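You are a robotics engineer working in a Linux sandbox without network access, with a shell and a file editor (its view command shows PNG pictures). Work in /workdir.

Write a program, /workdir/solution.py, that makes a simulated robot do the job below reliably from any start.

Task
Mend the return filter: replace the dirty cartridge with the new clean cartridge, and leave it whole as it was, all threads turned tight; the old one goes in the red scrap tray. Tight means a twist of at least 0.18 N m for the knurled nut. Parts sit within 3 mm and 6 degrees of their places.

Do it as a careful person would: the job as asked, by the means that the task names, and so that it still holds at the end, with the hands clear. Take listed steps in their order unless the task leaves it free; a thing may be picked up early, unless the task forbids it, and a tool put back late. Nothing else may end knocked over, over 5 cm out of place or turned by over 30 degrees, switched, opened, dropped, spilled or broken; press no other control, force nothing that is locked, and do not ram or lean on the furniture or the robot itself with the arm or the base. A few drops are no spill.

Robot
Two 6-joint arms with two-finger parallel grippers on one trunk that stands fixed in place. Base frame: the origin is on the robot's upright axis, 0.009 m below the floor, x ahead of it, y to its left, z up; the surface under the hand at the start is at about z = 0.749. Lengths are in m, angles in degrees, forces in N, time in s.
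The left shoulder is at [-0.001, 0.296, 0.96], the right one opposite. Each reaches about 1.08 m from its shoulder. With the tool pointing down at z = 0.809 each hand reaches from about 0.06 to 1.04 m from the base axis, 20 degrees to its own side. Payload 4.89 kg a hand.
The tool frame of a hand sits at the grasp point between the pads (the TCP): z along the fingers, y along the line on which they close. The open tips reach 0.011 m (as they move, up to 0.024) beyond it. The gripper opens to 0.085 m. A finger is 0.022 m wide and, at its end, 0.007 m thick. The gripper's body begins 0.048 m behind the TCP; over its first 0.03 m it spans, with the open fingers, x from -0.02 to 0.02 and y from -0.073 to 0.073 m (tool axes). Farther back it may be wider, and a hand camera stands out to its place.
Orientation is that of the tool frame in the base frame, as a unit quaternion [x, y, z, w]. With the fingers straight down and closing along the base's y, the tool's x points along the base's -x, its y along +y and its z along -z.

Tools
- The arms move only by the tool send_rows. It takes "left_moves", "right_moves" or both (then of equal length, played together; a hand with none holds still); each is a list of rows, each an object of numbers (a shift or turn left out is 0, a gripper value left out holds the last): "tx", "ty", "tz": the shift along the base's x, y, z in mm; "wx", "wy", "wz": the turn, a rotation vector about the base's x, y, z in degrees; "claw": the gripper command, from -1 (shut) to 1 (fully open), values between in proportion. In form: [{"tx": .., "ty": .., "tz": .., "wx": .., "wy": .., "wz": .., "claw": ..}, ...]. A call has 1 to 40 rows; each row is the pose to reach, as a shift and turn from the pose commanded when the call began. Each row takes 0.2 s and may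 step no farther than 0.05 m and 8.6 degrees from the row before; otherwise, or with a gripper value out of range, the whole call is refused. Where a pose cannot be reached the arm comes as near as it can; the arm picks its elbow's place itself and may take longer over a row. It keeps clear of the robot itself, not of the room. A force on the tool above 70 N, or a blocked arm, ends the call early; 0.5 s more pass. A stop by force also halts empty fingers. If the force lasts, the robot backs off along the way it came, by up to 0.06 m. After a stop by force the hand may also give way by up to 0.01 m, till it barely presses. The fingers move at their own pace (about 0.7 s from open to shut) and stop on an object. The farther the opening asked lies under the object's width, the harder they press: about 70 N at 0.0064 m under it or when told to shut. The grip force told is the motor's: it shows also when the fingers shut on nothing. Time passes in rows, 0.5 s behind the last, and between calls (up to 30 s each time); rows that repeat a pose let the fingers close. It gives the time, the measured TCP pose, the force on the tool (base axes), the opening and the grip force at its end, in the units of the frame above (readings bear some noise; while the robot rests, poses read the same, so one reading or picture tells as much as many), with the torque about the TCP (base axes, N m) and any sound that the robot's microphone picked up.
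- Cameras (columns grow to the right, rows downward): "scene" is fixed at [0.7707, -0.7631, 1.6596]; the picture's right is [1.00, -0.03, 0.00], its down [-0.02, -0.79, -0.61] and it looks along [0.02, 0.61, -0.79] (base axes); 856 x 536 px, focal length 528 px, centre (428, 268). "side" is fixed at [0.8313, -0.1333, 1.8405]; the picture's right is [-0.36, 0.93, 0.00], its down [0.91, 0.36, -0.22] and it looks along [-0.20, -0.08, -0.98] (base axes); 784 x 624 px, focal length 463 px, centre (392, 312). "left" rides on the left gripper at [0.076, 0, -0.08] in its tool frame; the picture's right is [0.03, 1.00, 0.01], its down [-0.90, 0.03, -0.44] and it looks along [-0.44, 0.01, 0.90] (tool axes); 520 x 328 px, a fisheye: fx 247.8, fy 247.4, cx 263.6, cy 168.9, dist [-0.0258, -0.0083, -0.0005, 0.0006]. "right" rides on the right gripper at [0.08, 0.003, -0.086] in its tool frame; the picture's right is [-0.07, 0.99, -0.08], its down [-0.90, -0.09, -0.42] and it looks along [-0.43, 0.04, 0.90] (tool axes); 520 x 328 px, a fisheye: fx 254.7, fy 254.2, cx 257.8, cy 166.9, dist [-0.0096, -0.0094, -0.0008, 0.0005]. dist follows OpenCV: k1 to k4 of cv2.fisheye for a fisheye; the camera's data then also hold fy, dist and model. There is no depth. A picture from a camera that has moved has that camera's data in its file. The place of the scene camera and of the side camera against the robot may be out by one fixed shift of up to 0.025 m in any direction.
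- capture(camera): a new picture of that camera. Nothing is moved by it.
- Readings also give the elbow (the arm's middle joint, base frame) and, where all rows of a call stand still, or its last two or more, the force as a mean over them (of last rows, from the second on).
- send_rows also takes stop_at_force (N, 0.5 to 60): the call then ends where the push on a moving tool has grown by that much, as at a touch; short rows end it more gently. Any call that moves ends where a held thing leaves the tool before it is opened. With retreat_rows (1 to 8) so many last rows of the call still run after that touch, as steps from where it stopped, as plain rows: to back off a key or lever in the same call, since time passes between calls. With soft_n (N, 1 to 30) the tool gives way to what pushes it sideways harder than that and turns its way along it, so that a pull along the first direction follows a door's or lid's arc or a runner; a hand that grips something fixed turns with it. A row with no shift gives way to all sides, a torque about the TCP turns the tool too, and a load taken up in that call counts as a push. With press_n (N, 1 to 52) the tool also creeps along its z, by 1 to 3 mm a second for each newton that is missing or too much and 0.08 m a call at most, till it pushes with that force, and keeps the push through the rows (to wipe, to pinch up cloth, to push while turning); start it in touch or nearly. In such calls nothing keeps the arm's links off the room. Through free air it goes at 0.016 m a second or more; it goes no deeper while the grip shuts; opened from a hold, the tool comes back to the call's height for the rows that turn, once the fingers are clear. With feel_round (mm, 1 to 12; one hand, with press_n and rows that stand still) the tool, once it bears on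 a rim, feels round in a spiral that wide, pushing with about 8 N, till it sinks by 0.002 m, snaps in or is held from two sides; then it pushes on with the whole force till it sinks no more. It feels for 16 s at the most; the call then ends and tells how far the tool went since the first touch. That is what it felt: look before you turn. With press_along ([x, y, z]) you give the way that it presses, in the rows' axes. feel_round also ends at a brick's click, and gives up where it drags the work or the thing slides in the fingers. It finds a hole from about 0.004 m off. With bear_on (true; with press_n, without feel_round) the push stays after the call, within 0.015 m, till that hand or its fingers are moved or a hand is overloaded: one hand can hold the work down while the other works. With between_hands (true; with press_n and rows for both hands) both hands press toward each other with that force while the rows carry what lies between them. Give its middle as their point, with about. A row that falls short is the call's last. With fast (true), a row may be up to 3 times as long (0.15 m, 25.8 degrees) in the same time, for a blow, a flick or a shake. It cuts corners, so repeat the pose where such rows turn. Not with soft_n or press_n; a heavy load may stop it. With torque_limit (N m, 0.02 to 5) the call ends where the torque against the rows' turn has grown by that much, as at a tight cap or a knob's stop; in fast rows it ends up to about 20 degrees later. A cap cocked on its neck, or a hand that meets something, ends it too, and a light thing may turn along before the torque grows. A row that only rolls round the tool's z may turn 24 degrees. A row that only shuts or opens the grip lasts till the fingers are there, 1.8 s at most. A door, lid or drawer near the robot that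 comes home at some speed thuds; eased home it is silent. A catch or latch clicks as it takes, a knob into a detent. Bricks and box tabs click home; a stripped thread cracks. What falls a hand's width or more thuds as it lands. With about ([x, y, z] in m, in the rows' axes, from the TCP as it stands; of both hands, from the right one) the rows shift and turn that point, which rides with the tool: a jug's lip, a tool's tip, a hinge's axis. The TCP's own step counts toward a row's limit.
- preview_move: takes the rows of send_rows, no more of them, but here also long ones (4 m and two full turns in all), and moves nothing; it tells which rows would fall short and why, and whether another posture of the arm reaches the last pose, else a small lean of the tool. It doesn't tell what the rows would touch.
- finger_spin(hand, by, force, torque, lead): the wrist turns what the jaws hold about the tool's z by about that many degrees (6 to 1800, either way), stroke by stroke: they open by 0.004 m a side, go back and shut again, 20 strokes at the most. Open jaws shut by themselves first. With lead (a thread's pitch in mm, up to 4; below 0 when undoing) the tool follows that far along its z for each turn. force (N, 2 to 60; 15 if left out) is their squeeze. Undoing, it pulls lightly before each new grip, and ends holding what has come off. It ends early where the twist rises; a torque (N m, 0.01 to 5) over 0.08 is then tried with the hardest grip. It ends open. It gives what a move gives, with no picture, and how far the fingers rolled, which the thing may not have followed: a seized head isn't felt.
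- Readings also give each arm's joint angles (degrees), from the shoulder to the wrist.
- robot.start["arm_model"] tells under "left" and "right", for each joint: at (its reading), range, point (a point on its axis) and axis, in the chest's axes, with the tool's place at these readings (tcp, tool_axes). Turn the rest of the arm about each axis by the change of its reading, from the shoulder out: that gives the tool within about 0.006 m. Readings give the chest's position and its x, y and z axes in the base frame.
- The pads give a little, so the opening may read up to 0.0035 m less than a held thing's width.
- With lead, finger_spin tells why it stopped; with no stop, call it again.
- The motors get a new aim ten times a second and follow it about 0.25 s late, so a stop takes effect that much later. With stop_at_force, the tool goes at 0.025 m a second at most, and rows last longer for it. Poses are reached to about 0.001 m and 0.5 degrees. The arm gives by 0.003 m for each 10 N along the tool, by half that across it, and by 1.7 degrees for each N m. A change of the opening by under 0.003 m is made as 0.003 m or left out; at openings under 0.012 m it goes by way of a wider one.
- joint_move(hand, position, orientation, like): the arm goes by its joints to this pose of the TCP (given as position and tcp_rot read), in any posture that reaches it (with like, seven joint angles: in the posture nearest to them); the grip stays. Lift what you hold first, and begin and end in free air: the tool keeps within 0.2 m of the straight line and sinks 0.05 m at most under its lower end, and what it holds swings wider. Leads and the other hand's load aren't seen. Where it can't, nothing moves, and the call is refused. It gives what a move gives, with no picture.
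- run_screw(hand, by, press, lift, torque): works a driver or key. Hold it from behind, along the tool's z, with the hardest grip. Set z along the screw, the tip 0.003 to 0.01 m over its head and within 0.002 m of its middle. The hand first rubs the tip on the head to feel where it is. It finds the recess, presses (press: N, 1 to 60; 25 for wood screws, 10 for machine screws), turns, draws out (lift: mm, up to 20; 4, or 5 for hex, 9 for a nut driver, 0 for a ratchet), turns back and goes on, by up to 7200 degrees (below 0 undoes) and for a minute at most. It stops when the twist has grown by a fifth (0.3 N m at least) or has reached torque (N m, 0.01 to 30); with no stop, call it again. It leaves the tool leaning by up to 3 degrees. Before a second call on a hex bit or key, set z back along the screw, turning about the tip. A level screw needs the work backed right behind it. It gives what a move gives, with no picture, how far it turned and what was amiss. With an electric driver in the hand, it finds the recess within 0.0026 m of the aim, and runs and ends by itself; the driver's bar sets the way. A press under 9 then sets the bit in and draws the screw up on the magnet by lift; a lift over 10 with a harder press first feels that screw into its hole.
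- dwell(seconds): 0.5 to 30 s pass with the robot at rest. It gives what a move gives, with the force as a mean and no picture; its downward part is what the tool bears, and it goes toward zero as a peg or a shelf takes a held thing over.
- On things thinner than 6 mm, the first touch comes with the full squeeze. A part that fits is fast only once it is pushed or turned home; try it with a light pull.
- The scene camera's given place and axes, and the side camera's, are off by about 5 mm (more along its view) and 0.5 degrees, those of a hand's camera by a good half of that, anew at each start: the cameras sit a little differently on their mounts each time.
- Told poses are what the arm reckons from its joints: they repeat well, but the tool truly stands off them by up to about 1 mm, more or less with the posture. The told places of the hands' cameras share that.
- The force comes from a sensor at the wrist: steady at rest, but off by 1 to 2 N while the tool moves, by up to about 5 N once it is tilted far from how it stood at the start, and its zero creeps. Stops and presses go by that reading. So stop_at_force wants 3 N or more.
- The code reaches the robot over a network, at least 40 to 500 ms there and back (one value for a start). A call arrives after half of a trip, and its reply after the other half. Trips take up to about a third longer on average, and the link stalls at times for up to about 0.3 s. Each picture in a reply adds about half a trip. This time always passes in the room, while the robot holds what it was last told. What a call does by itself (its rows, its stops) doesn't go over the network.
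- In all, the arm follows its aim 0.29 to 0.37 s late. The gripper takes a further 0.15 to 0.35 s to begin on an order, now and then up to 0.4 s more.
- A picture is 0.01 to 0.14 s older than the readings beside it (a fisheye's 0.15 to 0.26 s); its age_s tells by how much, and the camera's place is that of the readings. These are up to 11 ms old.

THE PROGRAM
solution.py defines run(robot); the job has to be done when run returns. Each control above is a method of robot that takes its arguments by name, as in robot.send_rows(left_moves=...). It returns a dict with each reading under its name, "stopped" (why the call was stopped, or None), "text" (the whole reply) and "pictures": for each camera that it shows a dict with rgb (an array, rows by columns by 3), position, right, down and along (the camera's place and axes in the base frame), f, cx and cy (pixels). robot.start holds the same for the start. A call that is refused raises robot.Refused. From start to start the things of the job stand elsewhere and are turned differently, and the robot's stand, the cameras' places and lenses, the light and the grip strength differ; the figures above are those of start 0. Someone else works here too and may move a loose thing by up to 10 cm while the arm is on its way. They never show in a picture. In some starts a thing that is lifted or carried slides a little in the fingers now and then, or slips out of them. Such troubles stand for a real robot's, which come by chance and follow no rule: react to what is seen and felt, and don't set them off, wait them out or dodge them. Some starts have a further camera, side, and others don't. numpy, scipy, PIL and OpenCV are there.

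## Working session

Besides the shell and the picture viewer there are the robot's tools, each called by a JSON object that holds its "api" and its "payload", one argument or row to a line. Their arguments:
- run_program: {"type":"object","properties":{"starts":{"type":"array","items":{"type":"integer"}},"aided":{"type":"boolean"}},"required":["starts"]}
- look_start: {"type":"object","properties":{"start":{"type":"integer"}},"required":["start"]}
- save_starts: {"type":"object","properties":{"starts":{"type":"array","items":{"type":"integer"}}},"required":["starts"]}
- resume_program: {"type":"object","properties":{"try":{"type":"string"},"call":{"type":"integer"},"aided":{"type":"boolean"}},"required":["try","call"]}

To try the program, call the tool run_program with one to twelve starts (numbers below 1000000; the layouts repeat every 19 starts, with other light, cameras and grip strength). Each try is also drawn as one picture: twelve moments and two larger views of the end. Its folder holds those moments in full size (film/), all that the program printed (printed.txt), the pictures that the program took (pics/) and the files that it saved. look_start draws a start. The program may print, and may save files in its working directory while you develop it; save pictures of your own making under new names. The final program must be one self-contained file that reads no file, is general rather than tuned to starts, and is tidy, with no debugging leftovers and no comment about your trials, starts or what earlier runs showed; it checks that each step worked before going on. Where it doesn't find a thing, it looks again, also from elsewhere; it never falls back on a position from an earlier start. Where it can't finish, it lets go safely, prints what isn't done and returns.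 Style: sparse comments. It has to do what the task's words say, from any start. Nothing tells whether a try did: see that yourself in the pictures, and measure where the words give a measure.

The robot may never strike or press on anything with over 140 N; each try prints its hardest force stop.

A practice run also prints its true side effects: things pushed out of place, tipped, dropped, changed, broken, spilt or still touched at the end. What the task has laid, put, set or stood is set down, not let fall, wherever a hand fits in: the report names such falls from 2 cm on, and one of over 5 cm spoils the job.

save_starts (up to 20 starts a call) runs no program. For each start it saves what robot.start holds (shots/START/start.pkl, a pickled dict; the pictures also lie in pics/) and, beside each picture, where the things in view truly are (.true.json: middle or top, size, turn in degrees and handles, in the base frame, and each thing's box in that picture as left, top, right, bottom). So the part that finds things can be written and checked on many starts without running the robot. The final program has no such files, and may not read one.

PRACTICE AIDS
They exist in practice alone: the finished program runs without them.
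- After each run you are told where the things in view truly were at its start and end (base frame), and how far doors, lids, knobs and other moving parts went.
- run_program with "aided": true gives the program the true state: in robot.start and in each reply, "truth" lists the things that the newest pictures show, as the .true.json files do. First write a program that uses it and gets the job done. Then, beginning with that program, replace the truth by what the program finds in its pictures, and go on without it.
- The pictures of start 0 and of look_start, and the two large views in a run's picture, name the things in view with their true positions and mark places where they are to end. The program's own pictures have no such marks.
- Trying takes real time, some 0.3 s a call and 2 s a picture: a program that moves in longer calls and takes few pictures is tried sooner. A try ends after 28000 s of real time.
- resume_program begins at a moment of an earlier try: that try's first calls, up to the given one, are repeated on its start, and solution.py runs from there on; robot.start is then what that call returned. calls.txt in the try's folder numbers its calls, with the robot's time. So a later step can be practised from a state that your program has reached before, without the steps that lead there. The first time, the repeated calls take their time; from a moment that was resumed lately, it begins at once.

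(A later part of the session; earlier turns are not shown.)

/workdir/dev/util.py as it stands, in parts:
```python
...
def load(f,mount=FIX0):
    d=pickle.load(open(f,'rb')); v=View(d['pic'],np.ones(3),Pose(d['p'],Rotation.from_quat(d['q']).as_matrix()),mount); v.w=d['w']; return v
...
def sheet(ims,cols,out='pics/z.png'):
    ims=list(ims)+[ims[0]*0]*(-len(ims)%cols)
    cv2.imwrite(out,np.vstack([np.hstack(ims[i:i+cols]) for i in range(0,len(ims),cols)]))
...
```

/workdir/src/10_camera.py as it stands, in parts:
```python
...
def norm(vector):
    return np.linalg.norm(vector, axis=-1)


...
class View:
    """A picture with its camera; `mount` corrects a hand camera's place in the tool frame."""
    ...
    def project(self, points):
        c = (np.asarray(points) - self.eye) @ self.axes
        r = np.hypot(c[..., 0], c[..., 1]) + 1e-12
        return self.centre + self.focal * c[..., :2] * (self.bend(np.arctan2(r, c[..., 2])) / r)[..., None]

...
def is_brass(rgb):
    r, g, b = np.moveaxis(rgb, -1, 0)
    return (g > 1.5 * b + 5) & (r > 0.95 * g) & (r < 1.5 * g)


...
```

{"api": "run_program", "payload": {
  "starts": [112,113,114,115,116,117,118,119,120,121,122,123]
}}

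```text
start 112: the program ran to its end; ended at 1138 s after 251 calls; force stops 0; side effects: none; picture: runs/022_start112/film.png
truly, at the start (base frame, m): clean cartridge middle [0.934, -0.278, 0.779], turned -45.0 degrees; filter cover middle [0.758, -0.172, 0.838], turned -45.0 degrees; knurled nut middle [0.712, -0.126, 0.822], turned -45.0 degrees; knurled nut middle [0.804, -0.218, 0.824], turned 19.0 degrees; red scrap tray top [1.019, -0.406, 0.749], turned -45.0 degrees; filter bowl middle [0.758, -0.172, 0.784], turned -45.0 degrees
truly, at the end (base frame, m): clean cartridge middle [0.758, -0.172, 0.797], turned 0.0 degrees; filter cover middle [0.757, -0.172, 0.838], turned -44.0 degrees; knurled nut middle [0.711, -0.126, 0.822], turned 145.0 degrees; knurled nut middle [0.804, -0.218, 0.822], turned -178.0 degrees; dirty cartridge middle [0.982, -0.401, 0.783], turned -120.0 degrees; red scrap tray top [1.019, -0.406, 0.749], turned -45.0 degrees; filter bowl middle [0.757, -0.172, 0.784], turned -45.0 degrees; return filter board middle [0.934, -0.222, 0.741], turned -45.0 degrees; red scrap tray middle [1.019, -0.406, 0.76], turned -45.0 degrees; leaflet middle [1.114, -0.012, 0.87], turned -45.0 degrees
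Trying again: the clean cartridge is not where it should be.

start 113: the program ran to its end; ended at 1060 s after 231 calls; force stops 0; side effects: none; picture: runs/022_start113/film.png
truly, at the start (base frame, m): clean cartridge middle [0.962, -0.254, 0.775], turned -46.0 degrees; filter cover middle [0.787, -0.145, 0.832], turned -46.0 degrees; knurled nut middle [0.743, -0.1, 0.817], turned 92.0 degrees; knurled nut middle [0.831, -0.191, 0.818], turned -168.0 degrees; red scrap tray top [1.045, -0.383, 0.745], turned -46.0 degrees; filter bowl middle [0.787, -0.145, 0.779], turned -46.0 degrees
truly, at the end (base frame, m): clean cartridge middle [0.786, -0.146, 0.792], turned 14.0 degrees; filter cover middle [0.787, -0.145, 0.832], turned -46.0 degrees; knurled nut middle [0.742, -0.1, 0.816], turned -107.0 degrees; knurled nut middle [0.83, -0.191, 0.816], turned 151.0 degrees; dirty cartridge middle [1.046, -0.382, 0.779], turned -150.0 degrees; red scrap tray top [1.045, -0.383, 0.745], turned -46.0 degrees; filter bowl middle [0.786, -0.145, 0.779], turned -46.0 degrees; return filter board middle [0.963, -0.197, 0.737], turned -46.0 degrees; red scrap tray middle [1.045, -0.383, 0.757], turned -46.0 degrees; leaflet middle [1.162, -0.001, 0.866], turned -48.0 degrees

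start 114: the program ran to its end; ended at 1216 s after 252 calls; force stops 0; side effects: none; picture: runs/022_start114/film.png
truly, at the start (base frame, m): clean cartridge middle [0.913, -0.3, 0.791], turned -47.0 degrees; filter cover middle [0.741, -0.188, 0.85], turned -47.0 degrees; knurled nut middle [0.696, -0.14, 0.835], turned 72.0 degrees; knurled nut middle [0.784, -0.235, 0.834], turned 86.0 degrees; red scrap tray top [0.993, -0.431, 0.761], turned -47.0 degrees; water jug middle [0.593, -0.327, 0.804], turned 155.0 degrees; filter bowl middle [0.74, -0.188, 0.796], turned -47.0 degrees
truly, at the end (base frame, m): clean cartridge middle [0.74, -0.188, 0.809], turned 11.0 degrees; filter cover middle [0.74, -0.188, 0.85], turned -47.0 degrees; knurled nut middle [0.695, -0.14, 0.834], turned 164.0 degrees; knurled nut middle [0.784, -0.235, 0.834], turned 154.0 degrees; dirty cartridge middle [0.993, -0.43, 0.796], turned -127.0 degrees; red scrap tray top [0.993, -0.431, 0.761], turned -47.0 degrees; filter bowl middle [0.74, -0.187, 0.796], turned -47.0 degrees; return filter board middle [0.915, -0.244, 0.753], turned -47.0 degrees; water jug middle [0.593, -0.327, 0.804], turned 155.0 degrees; red scrap tray middle [0.993, -0.431, 0.773], turned -47.0 degrees; leaflet middle [1.106, -0.027, 0.882], turned -46.0 degrees

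start 115: the program ran to its end; ended at 1275 s after 253 calls; force stops 0; side effects: none; picture: runs/022_start115/film.png
truly, at the start (base frame, m): clean cartridge middle [0.933, -0.319, 0.784], turned -40.0 degrees; filter cover middle [0.748, -0.228, 0.842], turned -40.0 degrees; knurled nut middle [0.699, -0.187, 0.827], turned -40.0 degrees; knurled nut middle [0.797, -0.27, 0.828], turned 136.0 degrees; red scrap tray top [1.028, -0.439, 0.755], turned -40.0 degrees; water jug middle [0.678, -0.483, 0.797], turned 142.0 degrees; filter bowl middle [0.748, -0.228, 0.789], turned -40.0 degrees
truly, at the end (base frame, m): clean cartridge middle [0.748, -0.23, 0.802], turned 10.0 degrees; filter cover middle [0.748, -0.229, 0.842], turned -40.0 degrees; knurled nut middle [0.699, -0.188, 0.827], turned -161.0 degrees; knurled nut middle [0.796, -0.27, 0.827], turned -174.0 degrees; dirty cartridge middle [0.988, -0.433, 0.788], turned 60.0 degrees; red scrap tray top [1.028, -0.439, 0.755], turned -40.0 degrees; filter bowl middle [0.748, -0.229, 0.789], turned -40.0 degrees; return filter board middle [0.928, -0.263, 0.746], turned -40.0 degrees; water jug middle [0.678, -0.483, 0.797], turned 142.0 degrees; red scrap tray middle [1.028, -0.439, 0.766], turned -40.0 degrees; leaflet middle [1.105, -0.039, 0.875], turned -41.0 degrees
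Trying again: the near nut slipped out of the fingers.

start 116: the program ran to its end; ended at 1275 s after 240 calls; force stops 0; side effects: none; picture: runs/022_start116/film.png
truly, at the start (base frame, m): clean cartridge middle [0.927, -0.27, 0.783], turned -43.0 degrees; filter cover middle [0.746, -0.171, 0.841], turned -43.0 degrees; knurled nut middle [0.699, -0.128, 0.825], turned -42.0 degrees; knurled nut middle [0.793, -0.215, 0.827], turned -129.0 degrees; red scrap tray top [1.017, -0.394, 0.753], turned -43.0 degrees
truly, at the end (base frame, m): clean cartridge middle [0.746, -0.172, 0.8], turned 5.0 degrees; filter cover middle [0.747, -0.171, 0.841], turned -43.0 degrees; knurled nut middle [0.699, -0.128, 0.825], turned -128.0 degrees; knurled nut middle [0.793, -0.215, 0.825], turned 115.0 degrees; dirty cartridge middle [1.017, -0.393, 0.787], turned -135.0 degrees; red scrap tray top [1.017, -0.394, 0.753], turned -43.0 degrees; filter bowl middle [0.746, -0.172, 0.787], turned -43.0 degrees; return filter board middle [0.925, -0.214, 0.745], turned -43.0 degrees; red scrap tray middle [1.017, -0.394, 0.764], turned -43.0 degrees; leaflet middle [1.098, 0.011, 0.874], turned -45.0 degrees

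start 117: the program ran to its end; ended at 983 s after 230 calls; force stops 0; side effects: none; picture: runs/022_start117/film.png
truly, at the start (base frame, m): clean cartridge middle [0.936, -0.275, 0.785], turned -41.0 degrees; filter cover middle [0.754, -0.18, 0.84], turned -42.0 degrees; knurled nut middle [0.707, -0.14, 0.826], turned 158.0 degrees; knurled nut middle [0.799, -0.221, 0.826], turned -82.0 degrees; red scrap tray top [1.029, -0.397, 0.756], turned -41.0 degrees; soap dispenser middle [0.908, -0.61, 0.827], turned -44.0 degrees; degreaser spray bottle middle [0.72, 0.357, 0.879], turned 83.0 degrees; filter bowl middle [0.753, -0.18, 0.789], turned -41.0 degrees
truly, at the end (base frame, m): clean cartridge middle [0.752, -0.18, 0.802], turned 7.0 degrees; filter cover middle [0.752, -0.179, 0.84], turned -41.0 degrees; knurled nut middle [0.706, -0.139, 0.825], turned 97.0 degrees; knurled nut middle [0.798, -0.221, 0.825], turned -163.0 degrees; dirty cartridge middle [1.03, -0.398, 0.789], turned 135.0 degrees; red scrap tray top [1.029, -0.397, 0.756], turned -41.0 degrees; filter bowl middle [0.752, -0.18, 0.789], turned -41.0 degrees; return filter board middle [0.933, -0.219, 0.748], turned -41.0 degrees; red scrap tray middle [1.029, -0.397, 0.766], turned -41.0 degrees; leaflet middle [1.134, -0.014, 0.877], turned -43.0 degrees

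start 118: the program ran to its end; ended at 1022 s after 234 calls; force stops 0; side effects: none; picture: runs/022_start118/film.png
truly, at the start (base frame, m): clean cartridge middle [0.898, 0.125, 0.776], turned 4.0 degrees; filter cover middle [0.702, 0.063, 0.835], turned 4.0 degrees; knurled nut middle [0.637, 0.058, 0.819], turned 4.0 degrees; knurled nut middle [0.766, 0.067, 0.821], turned -142.0 degrees; red scrap tray top [1.049, 0.105, 0.746], turned 4.0 degrees; soap dispenser middle [0.536, 0.421, 0.817], turned -179.0 degrees; filter bowl middle [0.702, 0.062, 0.781], turned 4.0 degrees; degreaser spray bottle middle [0.908, -0.173, 0.869], turned -73.0 degrees
truly, at the end (base frame, m): clean cartridge middle [0.702, 0.062, 0.794], turned -22.0 degrees; filter cover middle [0.702, 0.062, 0.835], turned 4.0 degrees; knurled nut middle [0.637, 0.058, 0.819], turned -168.0 degrees; knurled nut middle [0.766, 0.067, 0.819], turned -135.0 degrees; dirty cartridge middle [1.05, 0.105, 0.781], turned -3.0 degrees; red scrap tray top [1.049, 0.105, 0.746], turned 4.0 degrees; filter bowl middle [0.701, 0.062, 0.781], turned 4.0 degrees; return filter board middle [0.855, 0.163, 0.738], turned 4.0 degrees; degreaser spray bottle middle [0.908, -0.173, 0.869], turned -73.0 degrees; red scrap tray middle [1.049, 0.105, 0.757], turned 4.0 degrees; leaflet middle [0.861, 0.446, 0.867], turned 4.0 degrees

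start 119: the program ran to its end; ended at 1323 s after 309 calls; force stops 0; side effects: none; picture: runs/022_start119/film.png
truly, at the start (base frame, m): clean cartridge middle [0.943, -0.232, 0.773], turned -42.0 degrees; filter cover middle [0.762, -0.134, 0.83], turned -42.0 degrees; knurled nut middle [0.715, -0.091, 0.815], turned -42.0 degrees; knurled nut middle [0.809, -0.177, 0.815], turned 50.0 degrees; red scrap tray top [1.034, -0.356, 0.743], turned -42.0 degrees; two-way radio middle [0.706, -0.361, 0.823], turned -162.0 degrees
truly, at the end (base frame, m): clean cartridge middle [0.762, -0.135, 0.79], turned 20.0 degrees; filter cover middle [0.761, -0.134, 0.83], turned -43.0 degrees; knurled nut middle [0.715, -0.091, 0.815], turned 117.0 degrees; knurled nut middle [0.809, -0.178, 0.815], turned -168.0 degrees; dirty cartridge middle [1.001, -0.347, 0.776], turned 157.0 degrees; red scrap tray top [1.034, -0.356, 0.743], turned -42.0 degrees; filter bowl middle [0.762, -0.135, 0.777], turned -43.0 degrees; two-way radio middle [0.706, -0.361, 0.823], turned -162.0 degrees; return filter board middle [0.941, -0.176, 0.735], turned -42.0 degrees; red scrap tray middle [1.034, -0.356, 0.753], turned -42.0 degrees; leaflet middle [1.088, 0.078, 0.863], turned -43.0 degrees
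Trying again: the dirty cartridge slipped out of the fingers.
Trying again: the bypass valve is not where it should be.

start 120: the program ran to its end; ended at 1127 s after 253 calls; force stops 0; side effects: none; picture: runs/022_start120/film.png
truly, at the start (base frame, m): clean cartridge middle [0.925, -0.263, 0.782], turned -39.0 degrees; filter cover middle [0.737, -0.178, 0.841], turned -38.0 degrees; knurled nut middle [0.686, -0.137, 0.827], turned -164.0 degrees; knurled nut middle [0.789, -0.219, 0.826], turned -108.0 degrees; red scrap tray top [1.023, -0.38, 0.751], turned -39.0 degrees; spray can middle [0.636, -0.33, 0.838], turned 89.0 degrees; soap dispenser middle [0.714, 0.327, 0.821], turned -96.0 degrees
truly, at the end (base frame, m): clean cartridge middle [0.737, -0.178, 0.8], turned 13.0 degrees; filter cover middle [0.736, -0.178, 0.841], turned -39.0 degrees; knurled nut middle [0.685, -0.137, 0.825], turned 123.0 degrees; knurled nut middle [0.788, -0.219, 0.825], turned 161.0 degrees; dirty cartridge middle [0.984, -0.376, 0.786], turned -135.0 degrees; red scrap tray top [1.023, -0.38, 0.751], turned -39.0 degrees; filter bowl middle [0.736, -0.178, 0.786], turned -39.0 degrees; spray can middle [0.636, -0.33, 0.838], turned 89.0 degrees; return filter board middle [0.918, -0.207, 0.743], turned -39.0 degrees; red scrap tray middle [1.023, -0.38, 0.762], turned -39.0 degrees; leaflet middle [1.071, 0.032, 0.872], turned -41.0 degrees

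start 121: the program ran to its end; ended at 1207 s after 250 calls; force stops 0; side effects: none; picture: runs/022_start121/film.png
truly, at the start (base frame, m): clean cartridge middle [0.955, -0.242, 0.776], turned -40.0 degrees; filter cover middle [0.769, -0.153, 0.832], turned -39.0 degrees; knurled nut middle [0.721, -0.114, 0.817], turned -39.0 degrees; knurled nut middle [0.817, -0.193, 0.817], turned 112.0 degrees; red scrap tray top [1.051, -0.361, 0.746], turned -40.0 degrees; spray can middle [0.605, -0.293, 0.834], turned 97.0 degrees; degreaser spray bottle middle [0.713, 0.365, 0.87], turned -103.0 degrees; filter bowl middle [0.769, -0.153, 0.78], turned -40.0 degrees
truly, at the end (base frame, m): clean cartridge middle [0.768, -0.153, 0.793], turned -4.0 degrees; filter cover middle [0.768, -0.153, 0.832], turned -39.0 degrees; knurled nut middle [0.72, -0.114, 0.817], turned -149.0 degrees; knurled nut middle [0.816, -0.193, 0.817], turned 163.0 degrees; dirty cartridge middle [1.05, -0.361, 0.779], turned -150.0 degrees; red scrap tray top [1.051, -0.361, 0.746], turned -40.0 degrees; filter bowl middle [0.768, -0.153, 0.78], turned -39.0 degrees; spray can middle [0.605, -0.293, 0.834], turned 97.0 degrees; return filter board middle [0.949, -0.186, 0.739], turned -40.0 degrees; red scrap tray middle [1.051, -0.361, 0.757], turned -40.0 degrees; leaflet middle [1.112, 0.046, 0.867], turned -42.0 degrees
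Trying again: the cover did not come between the fingers.

start 122: the program ran to its end; ended at 1170 s after 239 calls; force stops 0; side effects: none; picture: runs/022_start122/film.png
truly, at the start (base frame, m): clean cartridge middle [0.887, -0.368, 0.78], turned -50.0 degrees; filter cover middle [0.72, -0.248, 0.837], turned -50.0 degrees; knurled nut middle [0.679, -0.199, 0.821], turned -50.0 degrees; knurled nut middle [0.761, -0.296, 0.821], turned -50.0 degrees; red scrap tray top [0.961, -0.503, 0.75], turned -50.0 degrees
truly, at the end (base frame, m): clean cartridge middle [0.719, -0.248, 0.797], turned 5.0 degrees; filter cover middle [0.72, -0.248, 0.837], turned -50.0 degrees; knurled nut middle [0.679, -0.199, 0.821], turned -136.0 degrees; knurled nut middle [0.76, -0.296, 0.821], turned -164.0 degrees; dirty cartridge middle [0.945, -0.483, 0.784], turned -60.0 degrees; red scrap tray top [0.961, -0.502, 0.75], turned -50.0 degrees; filter bowl middle [0.72, -0.248, 0.784], turned -50.0 degrees; return filter board middle [0.892, -0.312, 0.742], turned -50.0 degrees; red scrap tray middle [0.961, -0.502, 0.761], turned -50.0 degrees; leaflet middle [1.04, -0.053, 0.871], turned -51.0 degrees

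start 123: the program ran to its end; ended at 1218 s after 252 calls; force stops 0; side effects: none; picture: runs/022_start123/film.png
truly, at the start (base frame, m): clean cartridge middle [0.937, -0.238, 0.783], turned -45.0 degrees; filter cover middle [0.76, -0.133, 0.842], turned -45.0 degrees; knurled nut middle [0.714, -0.087, 0.827], turned -7.0 degrees; knurled nut middle [0.806, -0.178, 0.828], turned 176.0 degrees; red scrap tray top [1.023, -0.365, 0.753], turned -45.0 degrees
truly, at the end (base frame, m): clean cartridge middle [0.759, -0.132, 0.801], turned 16.0 degrees; filter cover middle [0.76, -0.132, 0.842], turned -45.0 degrees; knurled nut middle [0.713, -0.087, 0.826], turned 171.0 degrees; knurled nut middle [0.805, -0.178, 0.826], turned 159.0 degrees; dirty cartridge middle [1.022, -0.364, 0.787], turned 135.0 degrees; red scrap tray top [1.023, -0.365, 0.753], turned -45.0 degrees; filter bowl middle [0.759, -0.132, 0.788], turned -45.0 degrees; return filter board middle [0.937, -0.181, 0.745], turned -45.0 degrees; red scrap tray middle [1.023, -0.365, 0.763], turned -45.0 degrees; leaflet middle [1.106, 0.058, 0.874], turned -44.0 degrees
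Trying again: the cover slipped out of the fingers.
```

{"api": "run_program", "payload": {
  "starts": [124,125,126,127,128,129,130]
}}

```text
start 124: the program ran to its end; ended at 1548 s after 376 calls; force stops 0; side effects: none; picture: runs/023_start124/film.png
truly, at the start (base frame, m): clean cartridge middle [0.948, -0.299, 0.784], turned -42.0 degrees; filter cover middle [0.766, -0.201, 0.839], turned -42.0 degrees; knurled nut middle [0.721, -0.16, 0.825], turned 167.0 degrees; knurled nut middle [0.811, -0.242, 0.824], turned -42.0 degrees; red scrap tray top [1.039, -0.422, 0.755], turned -42.0 degrees; motor oil bottle middle [0.723, 0.3, 0.856], turned 49.0 degrees; spray can middle [0.873, 0.217, 0.842], turned -82.0 degrees; filter bowl middle [0.766, -0.201, 0.788], turned -42.0 degrees
truly, at the end (base frame, m): clean cartridge middle [0.766, -0.201, 0.8], turned 6.0 degrees; filter cover middle [0.767, -0.201, 0.839], turned -42.0 degrees; knurled nut middle [0.721, -0.16, 0.824], turned 115.0 degrees; knurled nut middle [0.811, -0.242, 0.824], turned 111.0 degrees; dirty cartridge middle [1.013, -0.398, 0.788], turned -60.0 degrees; red scrap tray top [1.039, -0.422, 0.755], turned -42.0 degrees; filter bowl middle [0.766, -0.201, 0.788], turned -42.0 degrees; return filter board middle [0.945, -0.242, 0.747], turned -42.0 degrees; red scrap tray middle [1.039, -0.422, 0.767], turned -42.0 degrees; leaflet middle [1.163, -0.062, 0.876], turned -42.0 degrees
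Trying again: the far nut slipped out of the fingers.

start 125: the program ran to its end; ended at 1119 s after 264 calls; force stops 0; side effects: none; picture: runs/023_start125/film.png
truly, at the start (base frame, m): clean cartridge middle [0.914, -0.148, 0.783], turned 3.0 degrees; filter cover middle [0.717, -0.209, 0.842], turned 3.0 degrees; knurled nut middle [0.652, -0.212, 0.828], turned -138.0 degrees; knurled nut middle [0.782, -0.205, 0.826], turned 3.0 degrees; red scrap tray top [1.066, -0.17, 0.753], turned 3.0 degrees; water jug middle [0.752, -0.422, 0.796], turned 30.0 degrees; leaflet middle [0.775, 0.166, 0.874], turned 5.0 degrees
truly, at the end (base frame, m): clean cartridge middle [0.717, -0.209, 0.801], turned 7.0 degrees; filter cover middle [0.717, -0.21, 0.842], turned 3.0 degrees; knurled nut middle [0.652, -0.213, 0.826], turned -161.0 degrees; knurled nut middle [0.782, -0.205, 0.826], turned 148.0 degrees; dirty cartridge middle [1.033, -0.171, 0.788], turned 105.0 degrees; red scrap tray top [1.066, -0.17, 0.753], turned 3.0 degrees; filter bowl middle [0.717, -0.209, 0.788], turned 3.0 degrees; return filter board middle [0.872, -0.11, 0.745], turned 3.0 degrees; water jug middle [0.752, -0.422, 0.796], turned 30.0 degrees; degreaser spray bottle middle [0.967, -0.438, 0.876], turned 50.0 degrees; red scrap tray middle [1.066, -0.17, 0.765], turned 3.0 degrees; leaflet middle [0.775, 0.166, 0.874], turned 5.0 degrees
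Trying again: the arm was stopped: the part sticks.
Trying again: the dirty cartridge slipped out of the fingers.

start 126: the program ran to its end; ended at 1179 s after 237 calls; force stops 0; side effects: none; picture: runs/023_start126/film.png
truly, at the start (base frame, m): clean cartridge middle [0.878, -0.381, 0.775], turned -51.0 degrees; filter cover middle [0.714, -0.256, 0.833], turned -51.0 degrees; knurled nut middle [0.673, -0.205, 0.819], turned -115.0 degrees; knurled nut middle [0.755, -0.307, 0.818], turned -51.0 degrees; red scrap tray top [0.948, -0.517, 0.744], turned -51.0 degrees
truly, at the end (base frame, m): clean cartridge middle [0.714, -0.255, 0.793], turned 2.0 degrees; filter cover middle [0.713, -0.256, 0.833], turned -52.0 degrees; knurled nut middle [0.673, -0.204, 0.818], turned -171.0 degrees; knurled nut middle [0.754, -0.306, 0.818], turned 75.0 degrees; dirty cartridge middle [0.948, -0.516, 0.779], turned 75.0 degrees; red scrap tray top [0.948, -0.517, 0.744], turned -51.0 degrees; filter bowl middle [0.713, -0.255, 0.779], turned -52.0 degrees; return filter board middle [0.884, -0.325, 0.736], turned -51.0 degrees; two-way radio middle [0.656, -0.591, 0.825], turned -33.0 degrees; red scrap tray middle [0.948, -0.517, 0.754], turned -51.0 degrees; leaflet middle [1.129, -0.189, 0.865], turned -53.0 degrees

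start 127: the program ran to its end; ended at 1036 s after 249 calls; force stops 0; side effects: none; picture: runs/023_start127/film.png
truly, at the start (base frame, m): clean cartridge middle [0.917, -0.321, 0.773], turned -49.0 degrees; filter cover middle [0.749, -0.202, 0.828], turned -50.0 degrees; knurled nut middle [0.709, -0.156, 0.815], turned 139.0 degrees; knurled nut middle [0.789, -0.249, 0.813], turned -49.0 degrees; red scrap tray top [0.992, -0.455, 0.745], turned -49.0 degrees; water jug middle [0.754, -0.561, 0.787], turned 136.0 degrees; filter bowl middle [0.749, -0.202, 0.777], turned -49.0 degrees
truly, at the end (base frame, m): clean cartridge middle [0.749, -0.203, 0.79], turned 6.0 degrees; filter cover middle [0.748, -0.203, 0.828], turned -49.0 degrees; knurled nut middle [0.708, -0.156, 0.813], turned 95.0 degrees; knurled nut middle [0.788, -0.249, 0.813], turned 69.0 degrees; dirty cartridge middle [0.987, -0.418, 0.777], turned 90.0 degrees; red scrap tray top [0.992, -0.455, 0.745], turned -49.0 degrees; filter bowl middle [0.748, -0.203, 0.777], turned -49.0 degrees; return filter board middle [0.922, -0.265, 0.736], turned -49.0 degrees; water jug middle [0.754, -0.561, 0.787], turned 136.0 degrees; red scrap tray middle [0.992, -0.455, 0.756], turned -49.0 degrees; leaflet middle [1.131, -0.066, 0.865], turned -51.0 degrees
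Trying again: the bypass valve did not come between the fingers.

start 128: the program ran to its end; ended at 1090 s after 250 calls; force stops 0; side effects: none; picture: runs/023_start128/film.png
truly, at the start (base frame, m): clean cartridge middle [0.891, -0.349, 0.786], turned -47.0 degrees; filter cover middle [0.719, -0.236, 0.842], turned -47.0 degrees; knurled nut middle [0.677, -0.19, 0.829], turned -177.0 degrees; knurled nut middle [0.761, -0.281, 0.829], turned -94.0 degrees; red scrap tray top [0.971, -0.479, 0.757], turned -47.0 degrees; spray can middle [0.627, -0.493, 0.845], turned -12.0 degrees; filter bowl middle [0.719, -0.236, 0.79], turned -47.0 degrees
truly, at the end (base frame, m): clean cartridge middle [0.719, -0.236, 0.803], turned -6.0 degrees; filter cover middle [0.719, -0.236, 0.842], turned -47.0 degrees; knurled nut middle [0.677, -0.19, 0.827], turned -86.0 degrees; knurled nut middle [0.761, -0.281, 0.827], turned 131.0 degrees; dirty cartridge middle [0.931, -0.469, 0.79], turned -165.0 degrees; red scrap tray top [0.971, -0.479, 0.757], turned -47.0 degrees; filter bowl middle [0.719, -0.236, 0.79], turned -47.0 degrees; return filter board middle [0.894, -0.292, 0.749], turned -47.0 degrees; spray can middle [0.627, -0.493, 0.845], turned -12.0 degrees; two-way radio middle [0.73, -0.6, 0.838], turned 68.0 degrees; red scrap tray middle [0.971, -0.479, 0.768], turned -47.0 degrees; leaflet middle [1.065, -0.062, 0.878], turned -50.0 degrees
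Trying again: the clean cartridge slipped out of the fingers.

start 129: the program ran to its end; ended at 1211 s after 270 calls; force stops 0; side effects: none; picture: runs/023_start129/film.png
truly, at the start (base frame, m): clean cartridge middle [0.937, -0.238, 0.783], turned -42.0 degrees; filter cover middle [0.756, -0.14, 0.84], turned -42.0 degrees; knurled nut middle [0.71, -0.097, 0.825], turned 174.0 degrees; knurled nut middle [0.803, -0.182, 0.826], turned 139.0 degrees; red scrap tray top [1.028, -0.361, 0.754], turned -42.0 degrees; soap dispenser middle [0.63, -0.368, 0.824], turned 19.0 degrees; filter bowl middle [0.756, -0.14, 0.787], turned -42.0 degrees
truly, at the end (base frame, m): clean cartridge middle [0.756, -0.14, 0.8], turned 20.0 degrees; filter cover middle [0.756, -0.141, 0.839], turned -43.0 degrees; knurled nut middle [0.71, -0.098, 0.824], turned 174.0 degrees; knurled nut middle [0.802, -0.182, 0.824], turned 108.0 degrees; dirty cartridge middle [1.017, -0.376, 0.787], turned -150.0 degrees; red scrap tray top [1.028, -0.361, 0.754], turned -42.0 degrees; filter bowl middle [0.756, -0.14, 0.787], turned -43.0 degrees; return filter board middle [0.935, -0.181, 0.746], turned -42.0 degrees; soap dispenser middle [0.63, -0.368, 0.824], turned 19.0 degrees; red scrap tray middle [1.028, -0.361, 0.765], turned -42.0 degrees; leaflet middle [1.121, 0.044, 0.875], turned -42.0 degrees
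Trying again: the bypass valve did not come between the fingers.

start 130: the program ran to its end; ended at 1231 s after 246 calls; force stops 0; side effects: none; picture: runs/023_start130/film.png
truly, at the start (base frame, m): clean cartridge middle [0.906, -0.269, 0.777], turned -45.0 degrees; filter cover middle [0.729, -0.163, 0.833], turned -45.0 degrees; knurled nut middle [0.685, -0.119, 0.82], turned -26.0 degrees; knurled nut middle [0.773, -0.207, 0.82], turned -115.0 degrees; red scrap tray top [0.991, -0.397, 0.747], turned -45.0 degrees; motor oil bottle middle [0.627, -0.399, 0.849], turned 95.0 degrees; water jug middle [0.868, -0.573, 0.79], turned -20.0 degrees; filter bowl middle [0.729, -0.163, 0.781], turned -45.0 degrees; red scrap tray middle [0.991, -0.397, 0.758], turned -45.0 degrees; return filter board middle [0.906, -0.213, 0.739], turned -45.0 degrees
truly, at the end (base frame, m): clean cartridge middle [0.73, -0.164, 0.794], turned 15.0 degrees; filter cover middle [0.729, -0.164, 0.833], turned -45.0 degrees; knurled nut middle [0.685, -0.119, 0.818], turned 161.0 degrees; knurled nut middle [0.773, -0.208, 0.818], turned -125.0 degrees; dirty cartridge middle [0.953, -0.393, 0.78], turned -60.0 degrees; red scrap tray top [0.991, -0.397, 0.747], turned -45.0 degrees; filter bowl middle [0.729, -0.163, 0.781], turned -45.0 degrees; motor oil bottle middle [0.627, -0.399, 0.849], turned 95.0 degrees; return filter board middle [0.906, -0.213, 0.739], turned -45.0 degrees; red scrap tray middle [0.991, -0.397, 0.758], turned -45.0 degrees; leaflet middle [1.097, 0.002, 0.868], turned -46.0 degrees
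```

```bash
cd /workdir; ls runs/022_start119; ls runs/022_start119/pics | tail -4; tail -8 runs/022_start119/calls.txt; cmp solution.py bak/solution_022_final.py && echo same
```

```text
calls.txt
film
film.png
pics
printed.txt
solution.py
337_right.json
337_right.png
349_right.json
349_right.png
302 1250.3 s finger_spin
303 1252.3 s send_rows
304 1254.2 s send_rows
305 1256.1 s send_rows
306 1317.8 s finger_spin
307 1319.7 s send_rows
308 1320.2 s capture
309 1323.2 s send_rows
same
```

View /workdir/runs/022_start119/film.png

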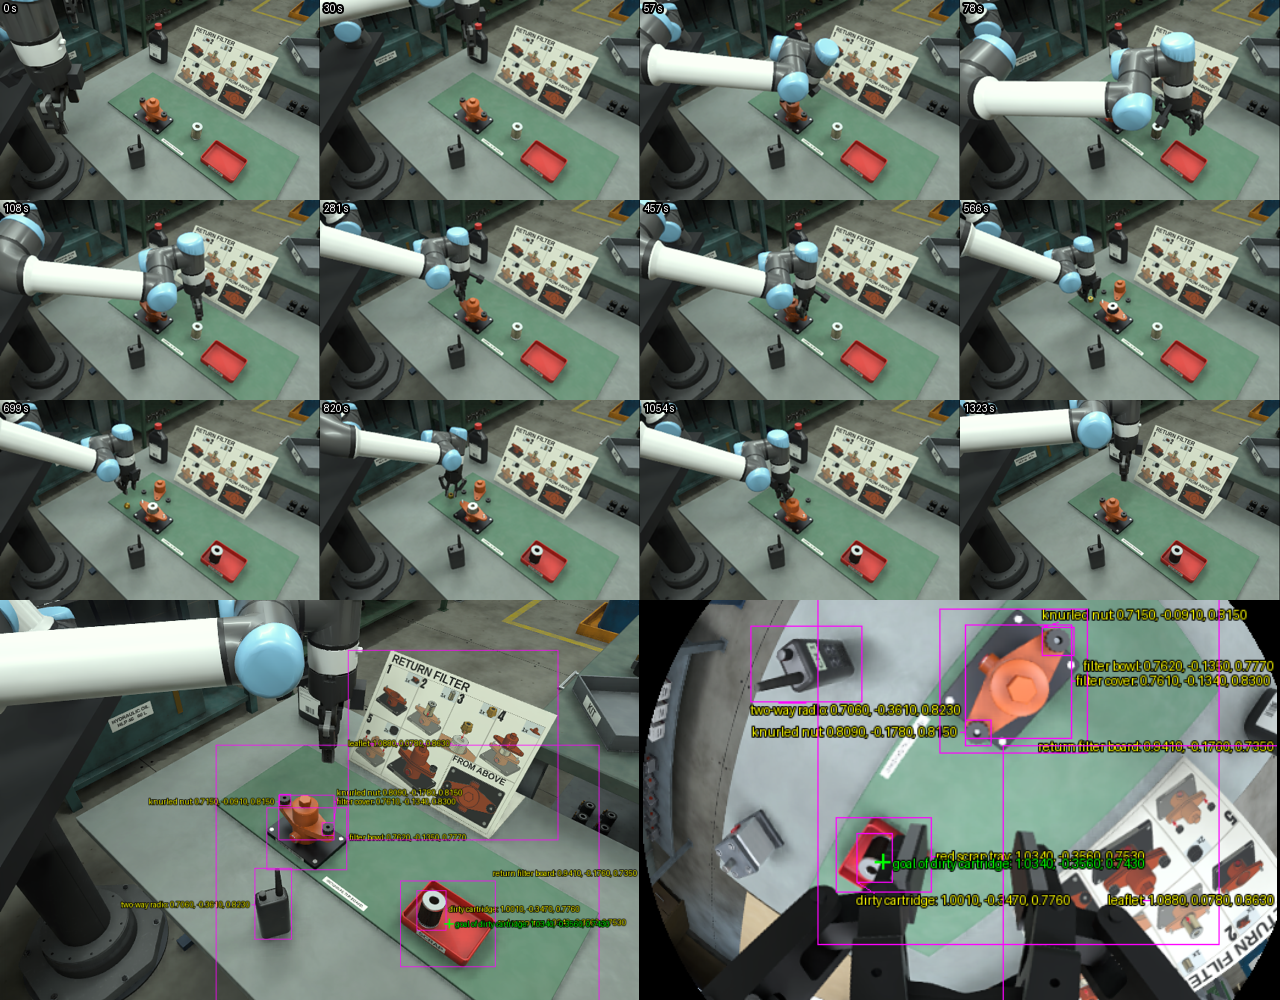

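```bash
cd /workdir/dev; cat > t30.py <<'E'
from util import *
import json
from PIL import Image
C={112:(.757,-.172,.838),113:(.787,-.145,.832),114:(.74,-.188,.85),115:(.748,-.229,.842),116:(.747,-.171,.841),117:(.752,-.179,.84),118:(.702,.062,.835),119:(.761,-.134,.83),120:(.736,-.178,.841),121:(.768,-.153,.832),122:(.72,-.248,.837),123:(.76,-.132,.842),124:(.767,-.201,.839),125:(.717,-.21,.842),126:(.713,-.256,.833),127:(.748,-.203,.828),128:(.719,-.236,.842),129:(.756,-.141,.839),130:(.729,-.164,.833)}
ims=[]
for s,c in C.items():
    fs=sorted(glob.glob(f'runs/02[23]_start{s}/pics/*_[lr]*.png'))
    def crop(f):
        j=json.load(open(f[:-4]+'.json')); rgb=np.array(Image.open(f).convert('RGB'))
        v=View(dict(j,rgb=rgb)); q=v.project(np.array([c]))[0]; k=170/(0.17*v.focal[0]/norm(v.eye-c))
        M=np.array([[k,0,95-k*q[0]],[0,k,95-k*q[1]]])
        return cv2.warpAffine(rgb,M,(190,190)), cv2.warpAffine(is_brass(v.smooth).astype(np.uint8),M,(190,190))[80:110,80:110].mean()
    for f in fs[::-1]:
        im,b=crop(f)
        if b>0.2: break
    im=im[...,::-1].copy(); cv2.putText(im,f"{s} {fs.index(f)+1}/{len(fs)}",(3,13),0,0.45,(0,255,255),1); ims+= [im,crop(fs[-1])[0][...,::-1]]
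sheet(ims,8)
E
python3 t30.py
```

```text
(no output)
```

View /workdir/pics/z.png

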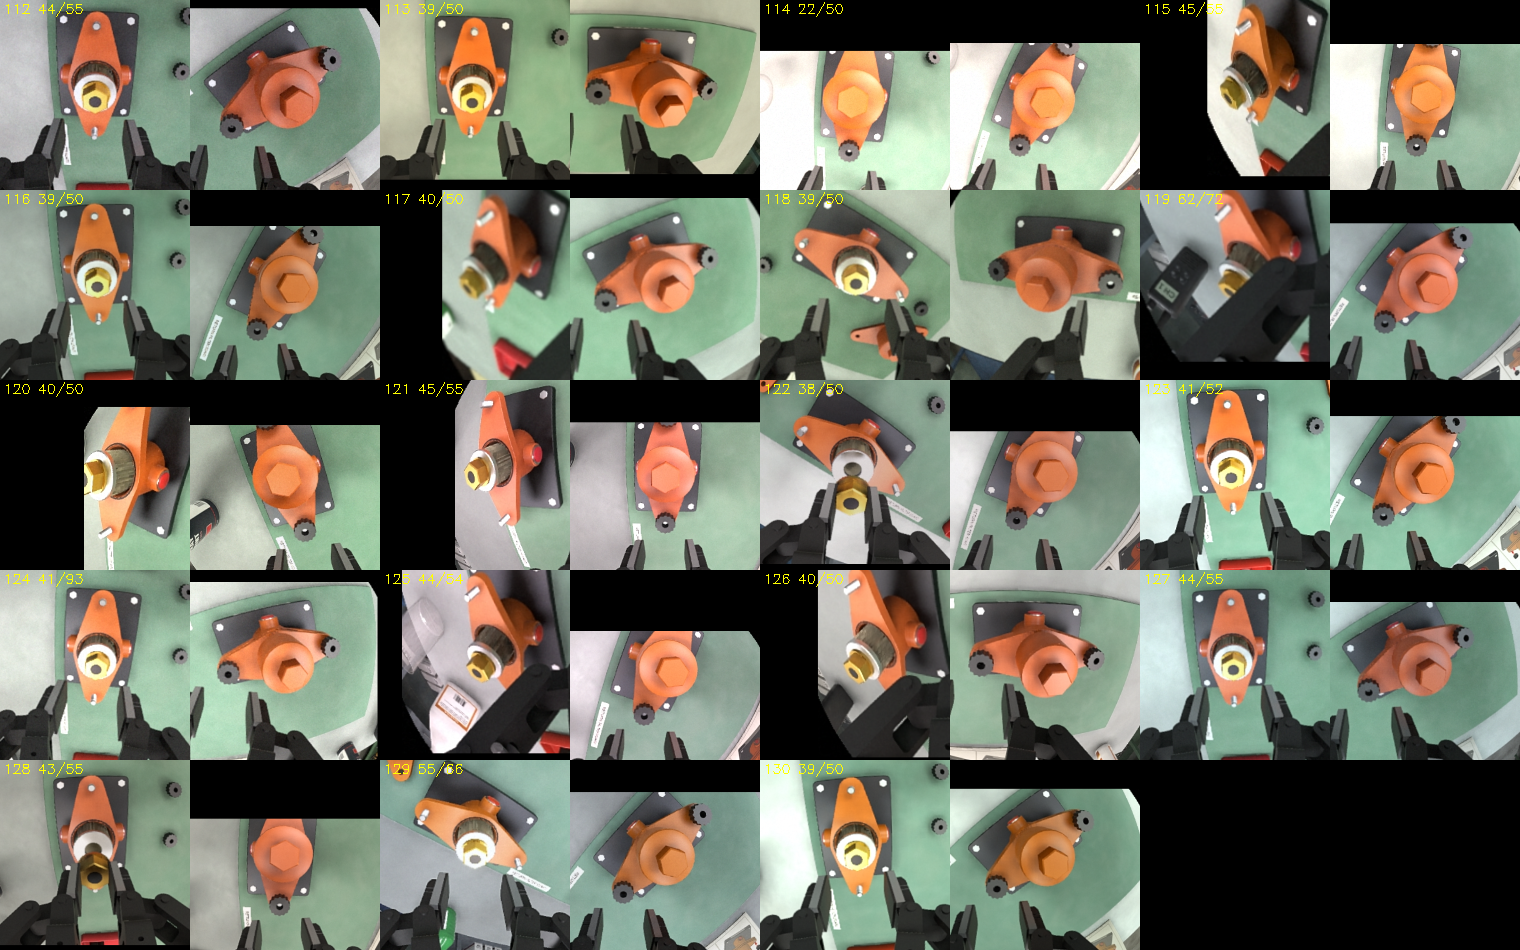

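```bash
cd /workdir/dev && cat > t31.py <<'E'
from util import *
ims=[]
for s,ns in ((114,[39]),(122,[39]),(128,[44]),(125,range(29,38))):
    fs=sorted(glob.glob(f'runs/02[23]_start{s}/pics/*_[lr]*.png'))
    for n in ns:
        im=cv2.resize(cv2.imread(fs[n-1]),None,fx=.75,fy=.75,interpolation=cv2.INTER_AREA); cv2.putText(im,f"{s} {n}",(3,13),0,0.5,(0,0,255),2); ims.append(im)
sheet(ims,4)
E
python3 t31.py
```

```text
(no output)
```

View /workdir/pics/z.png

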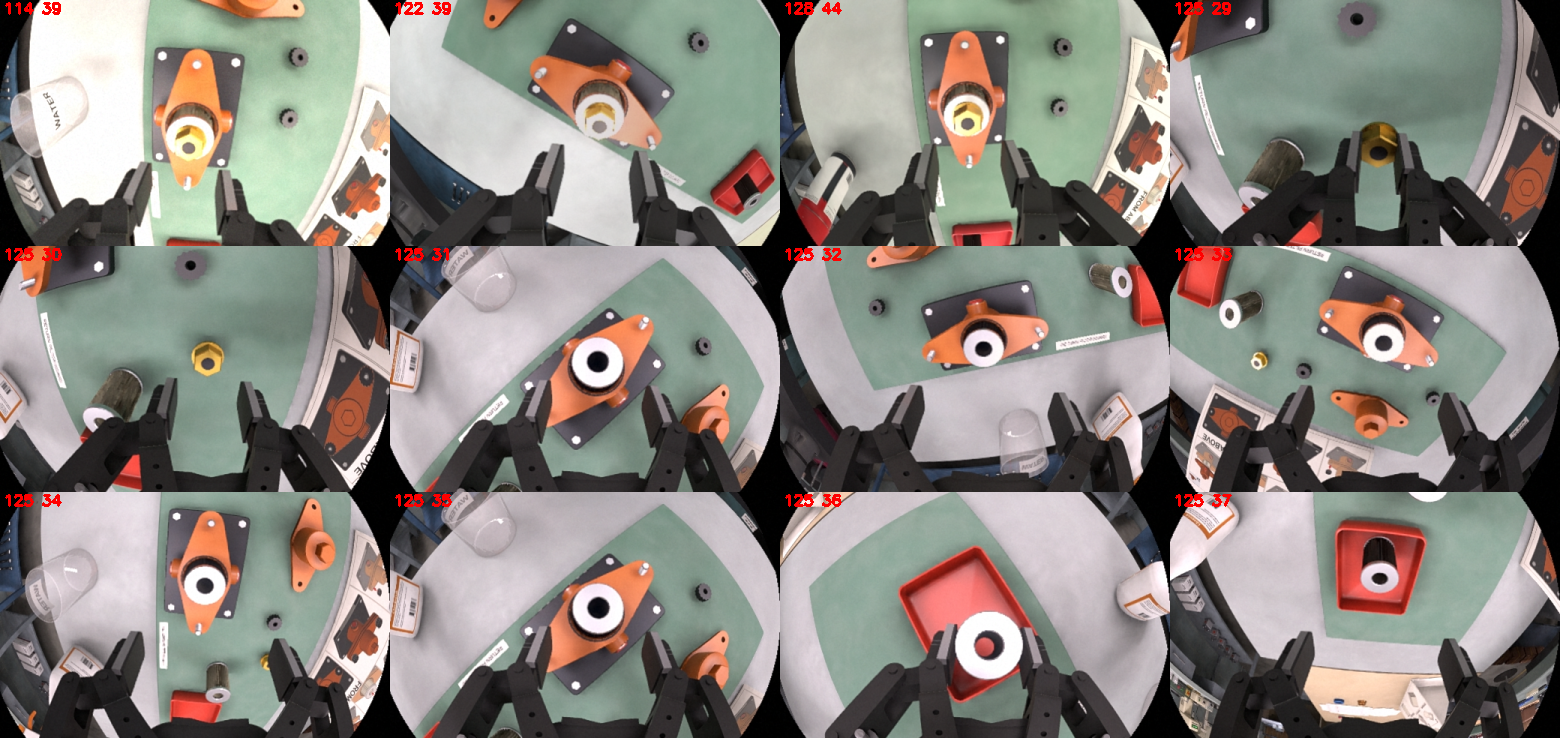

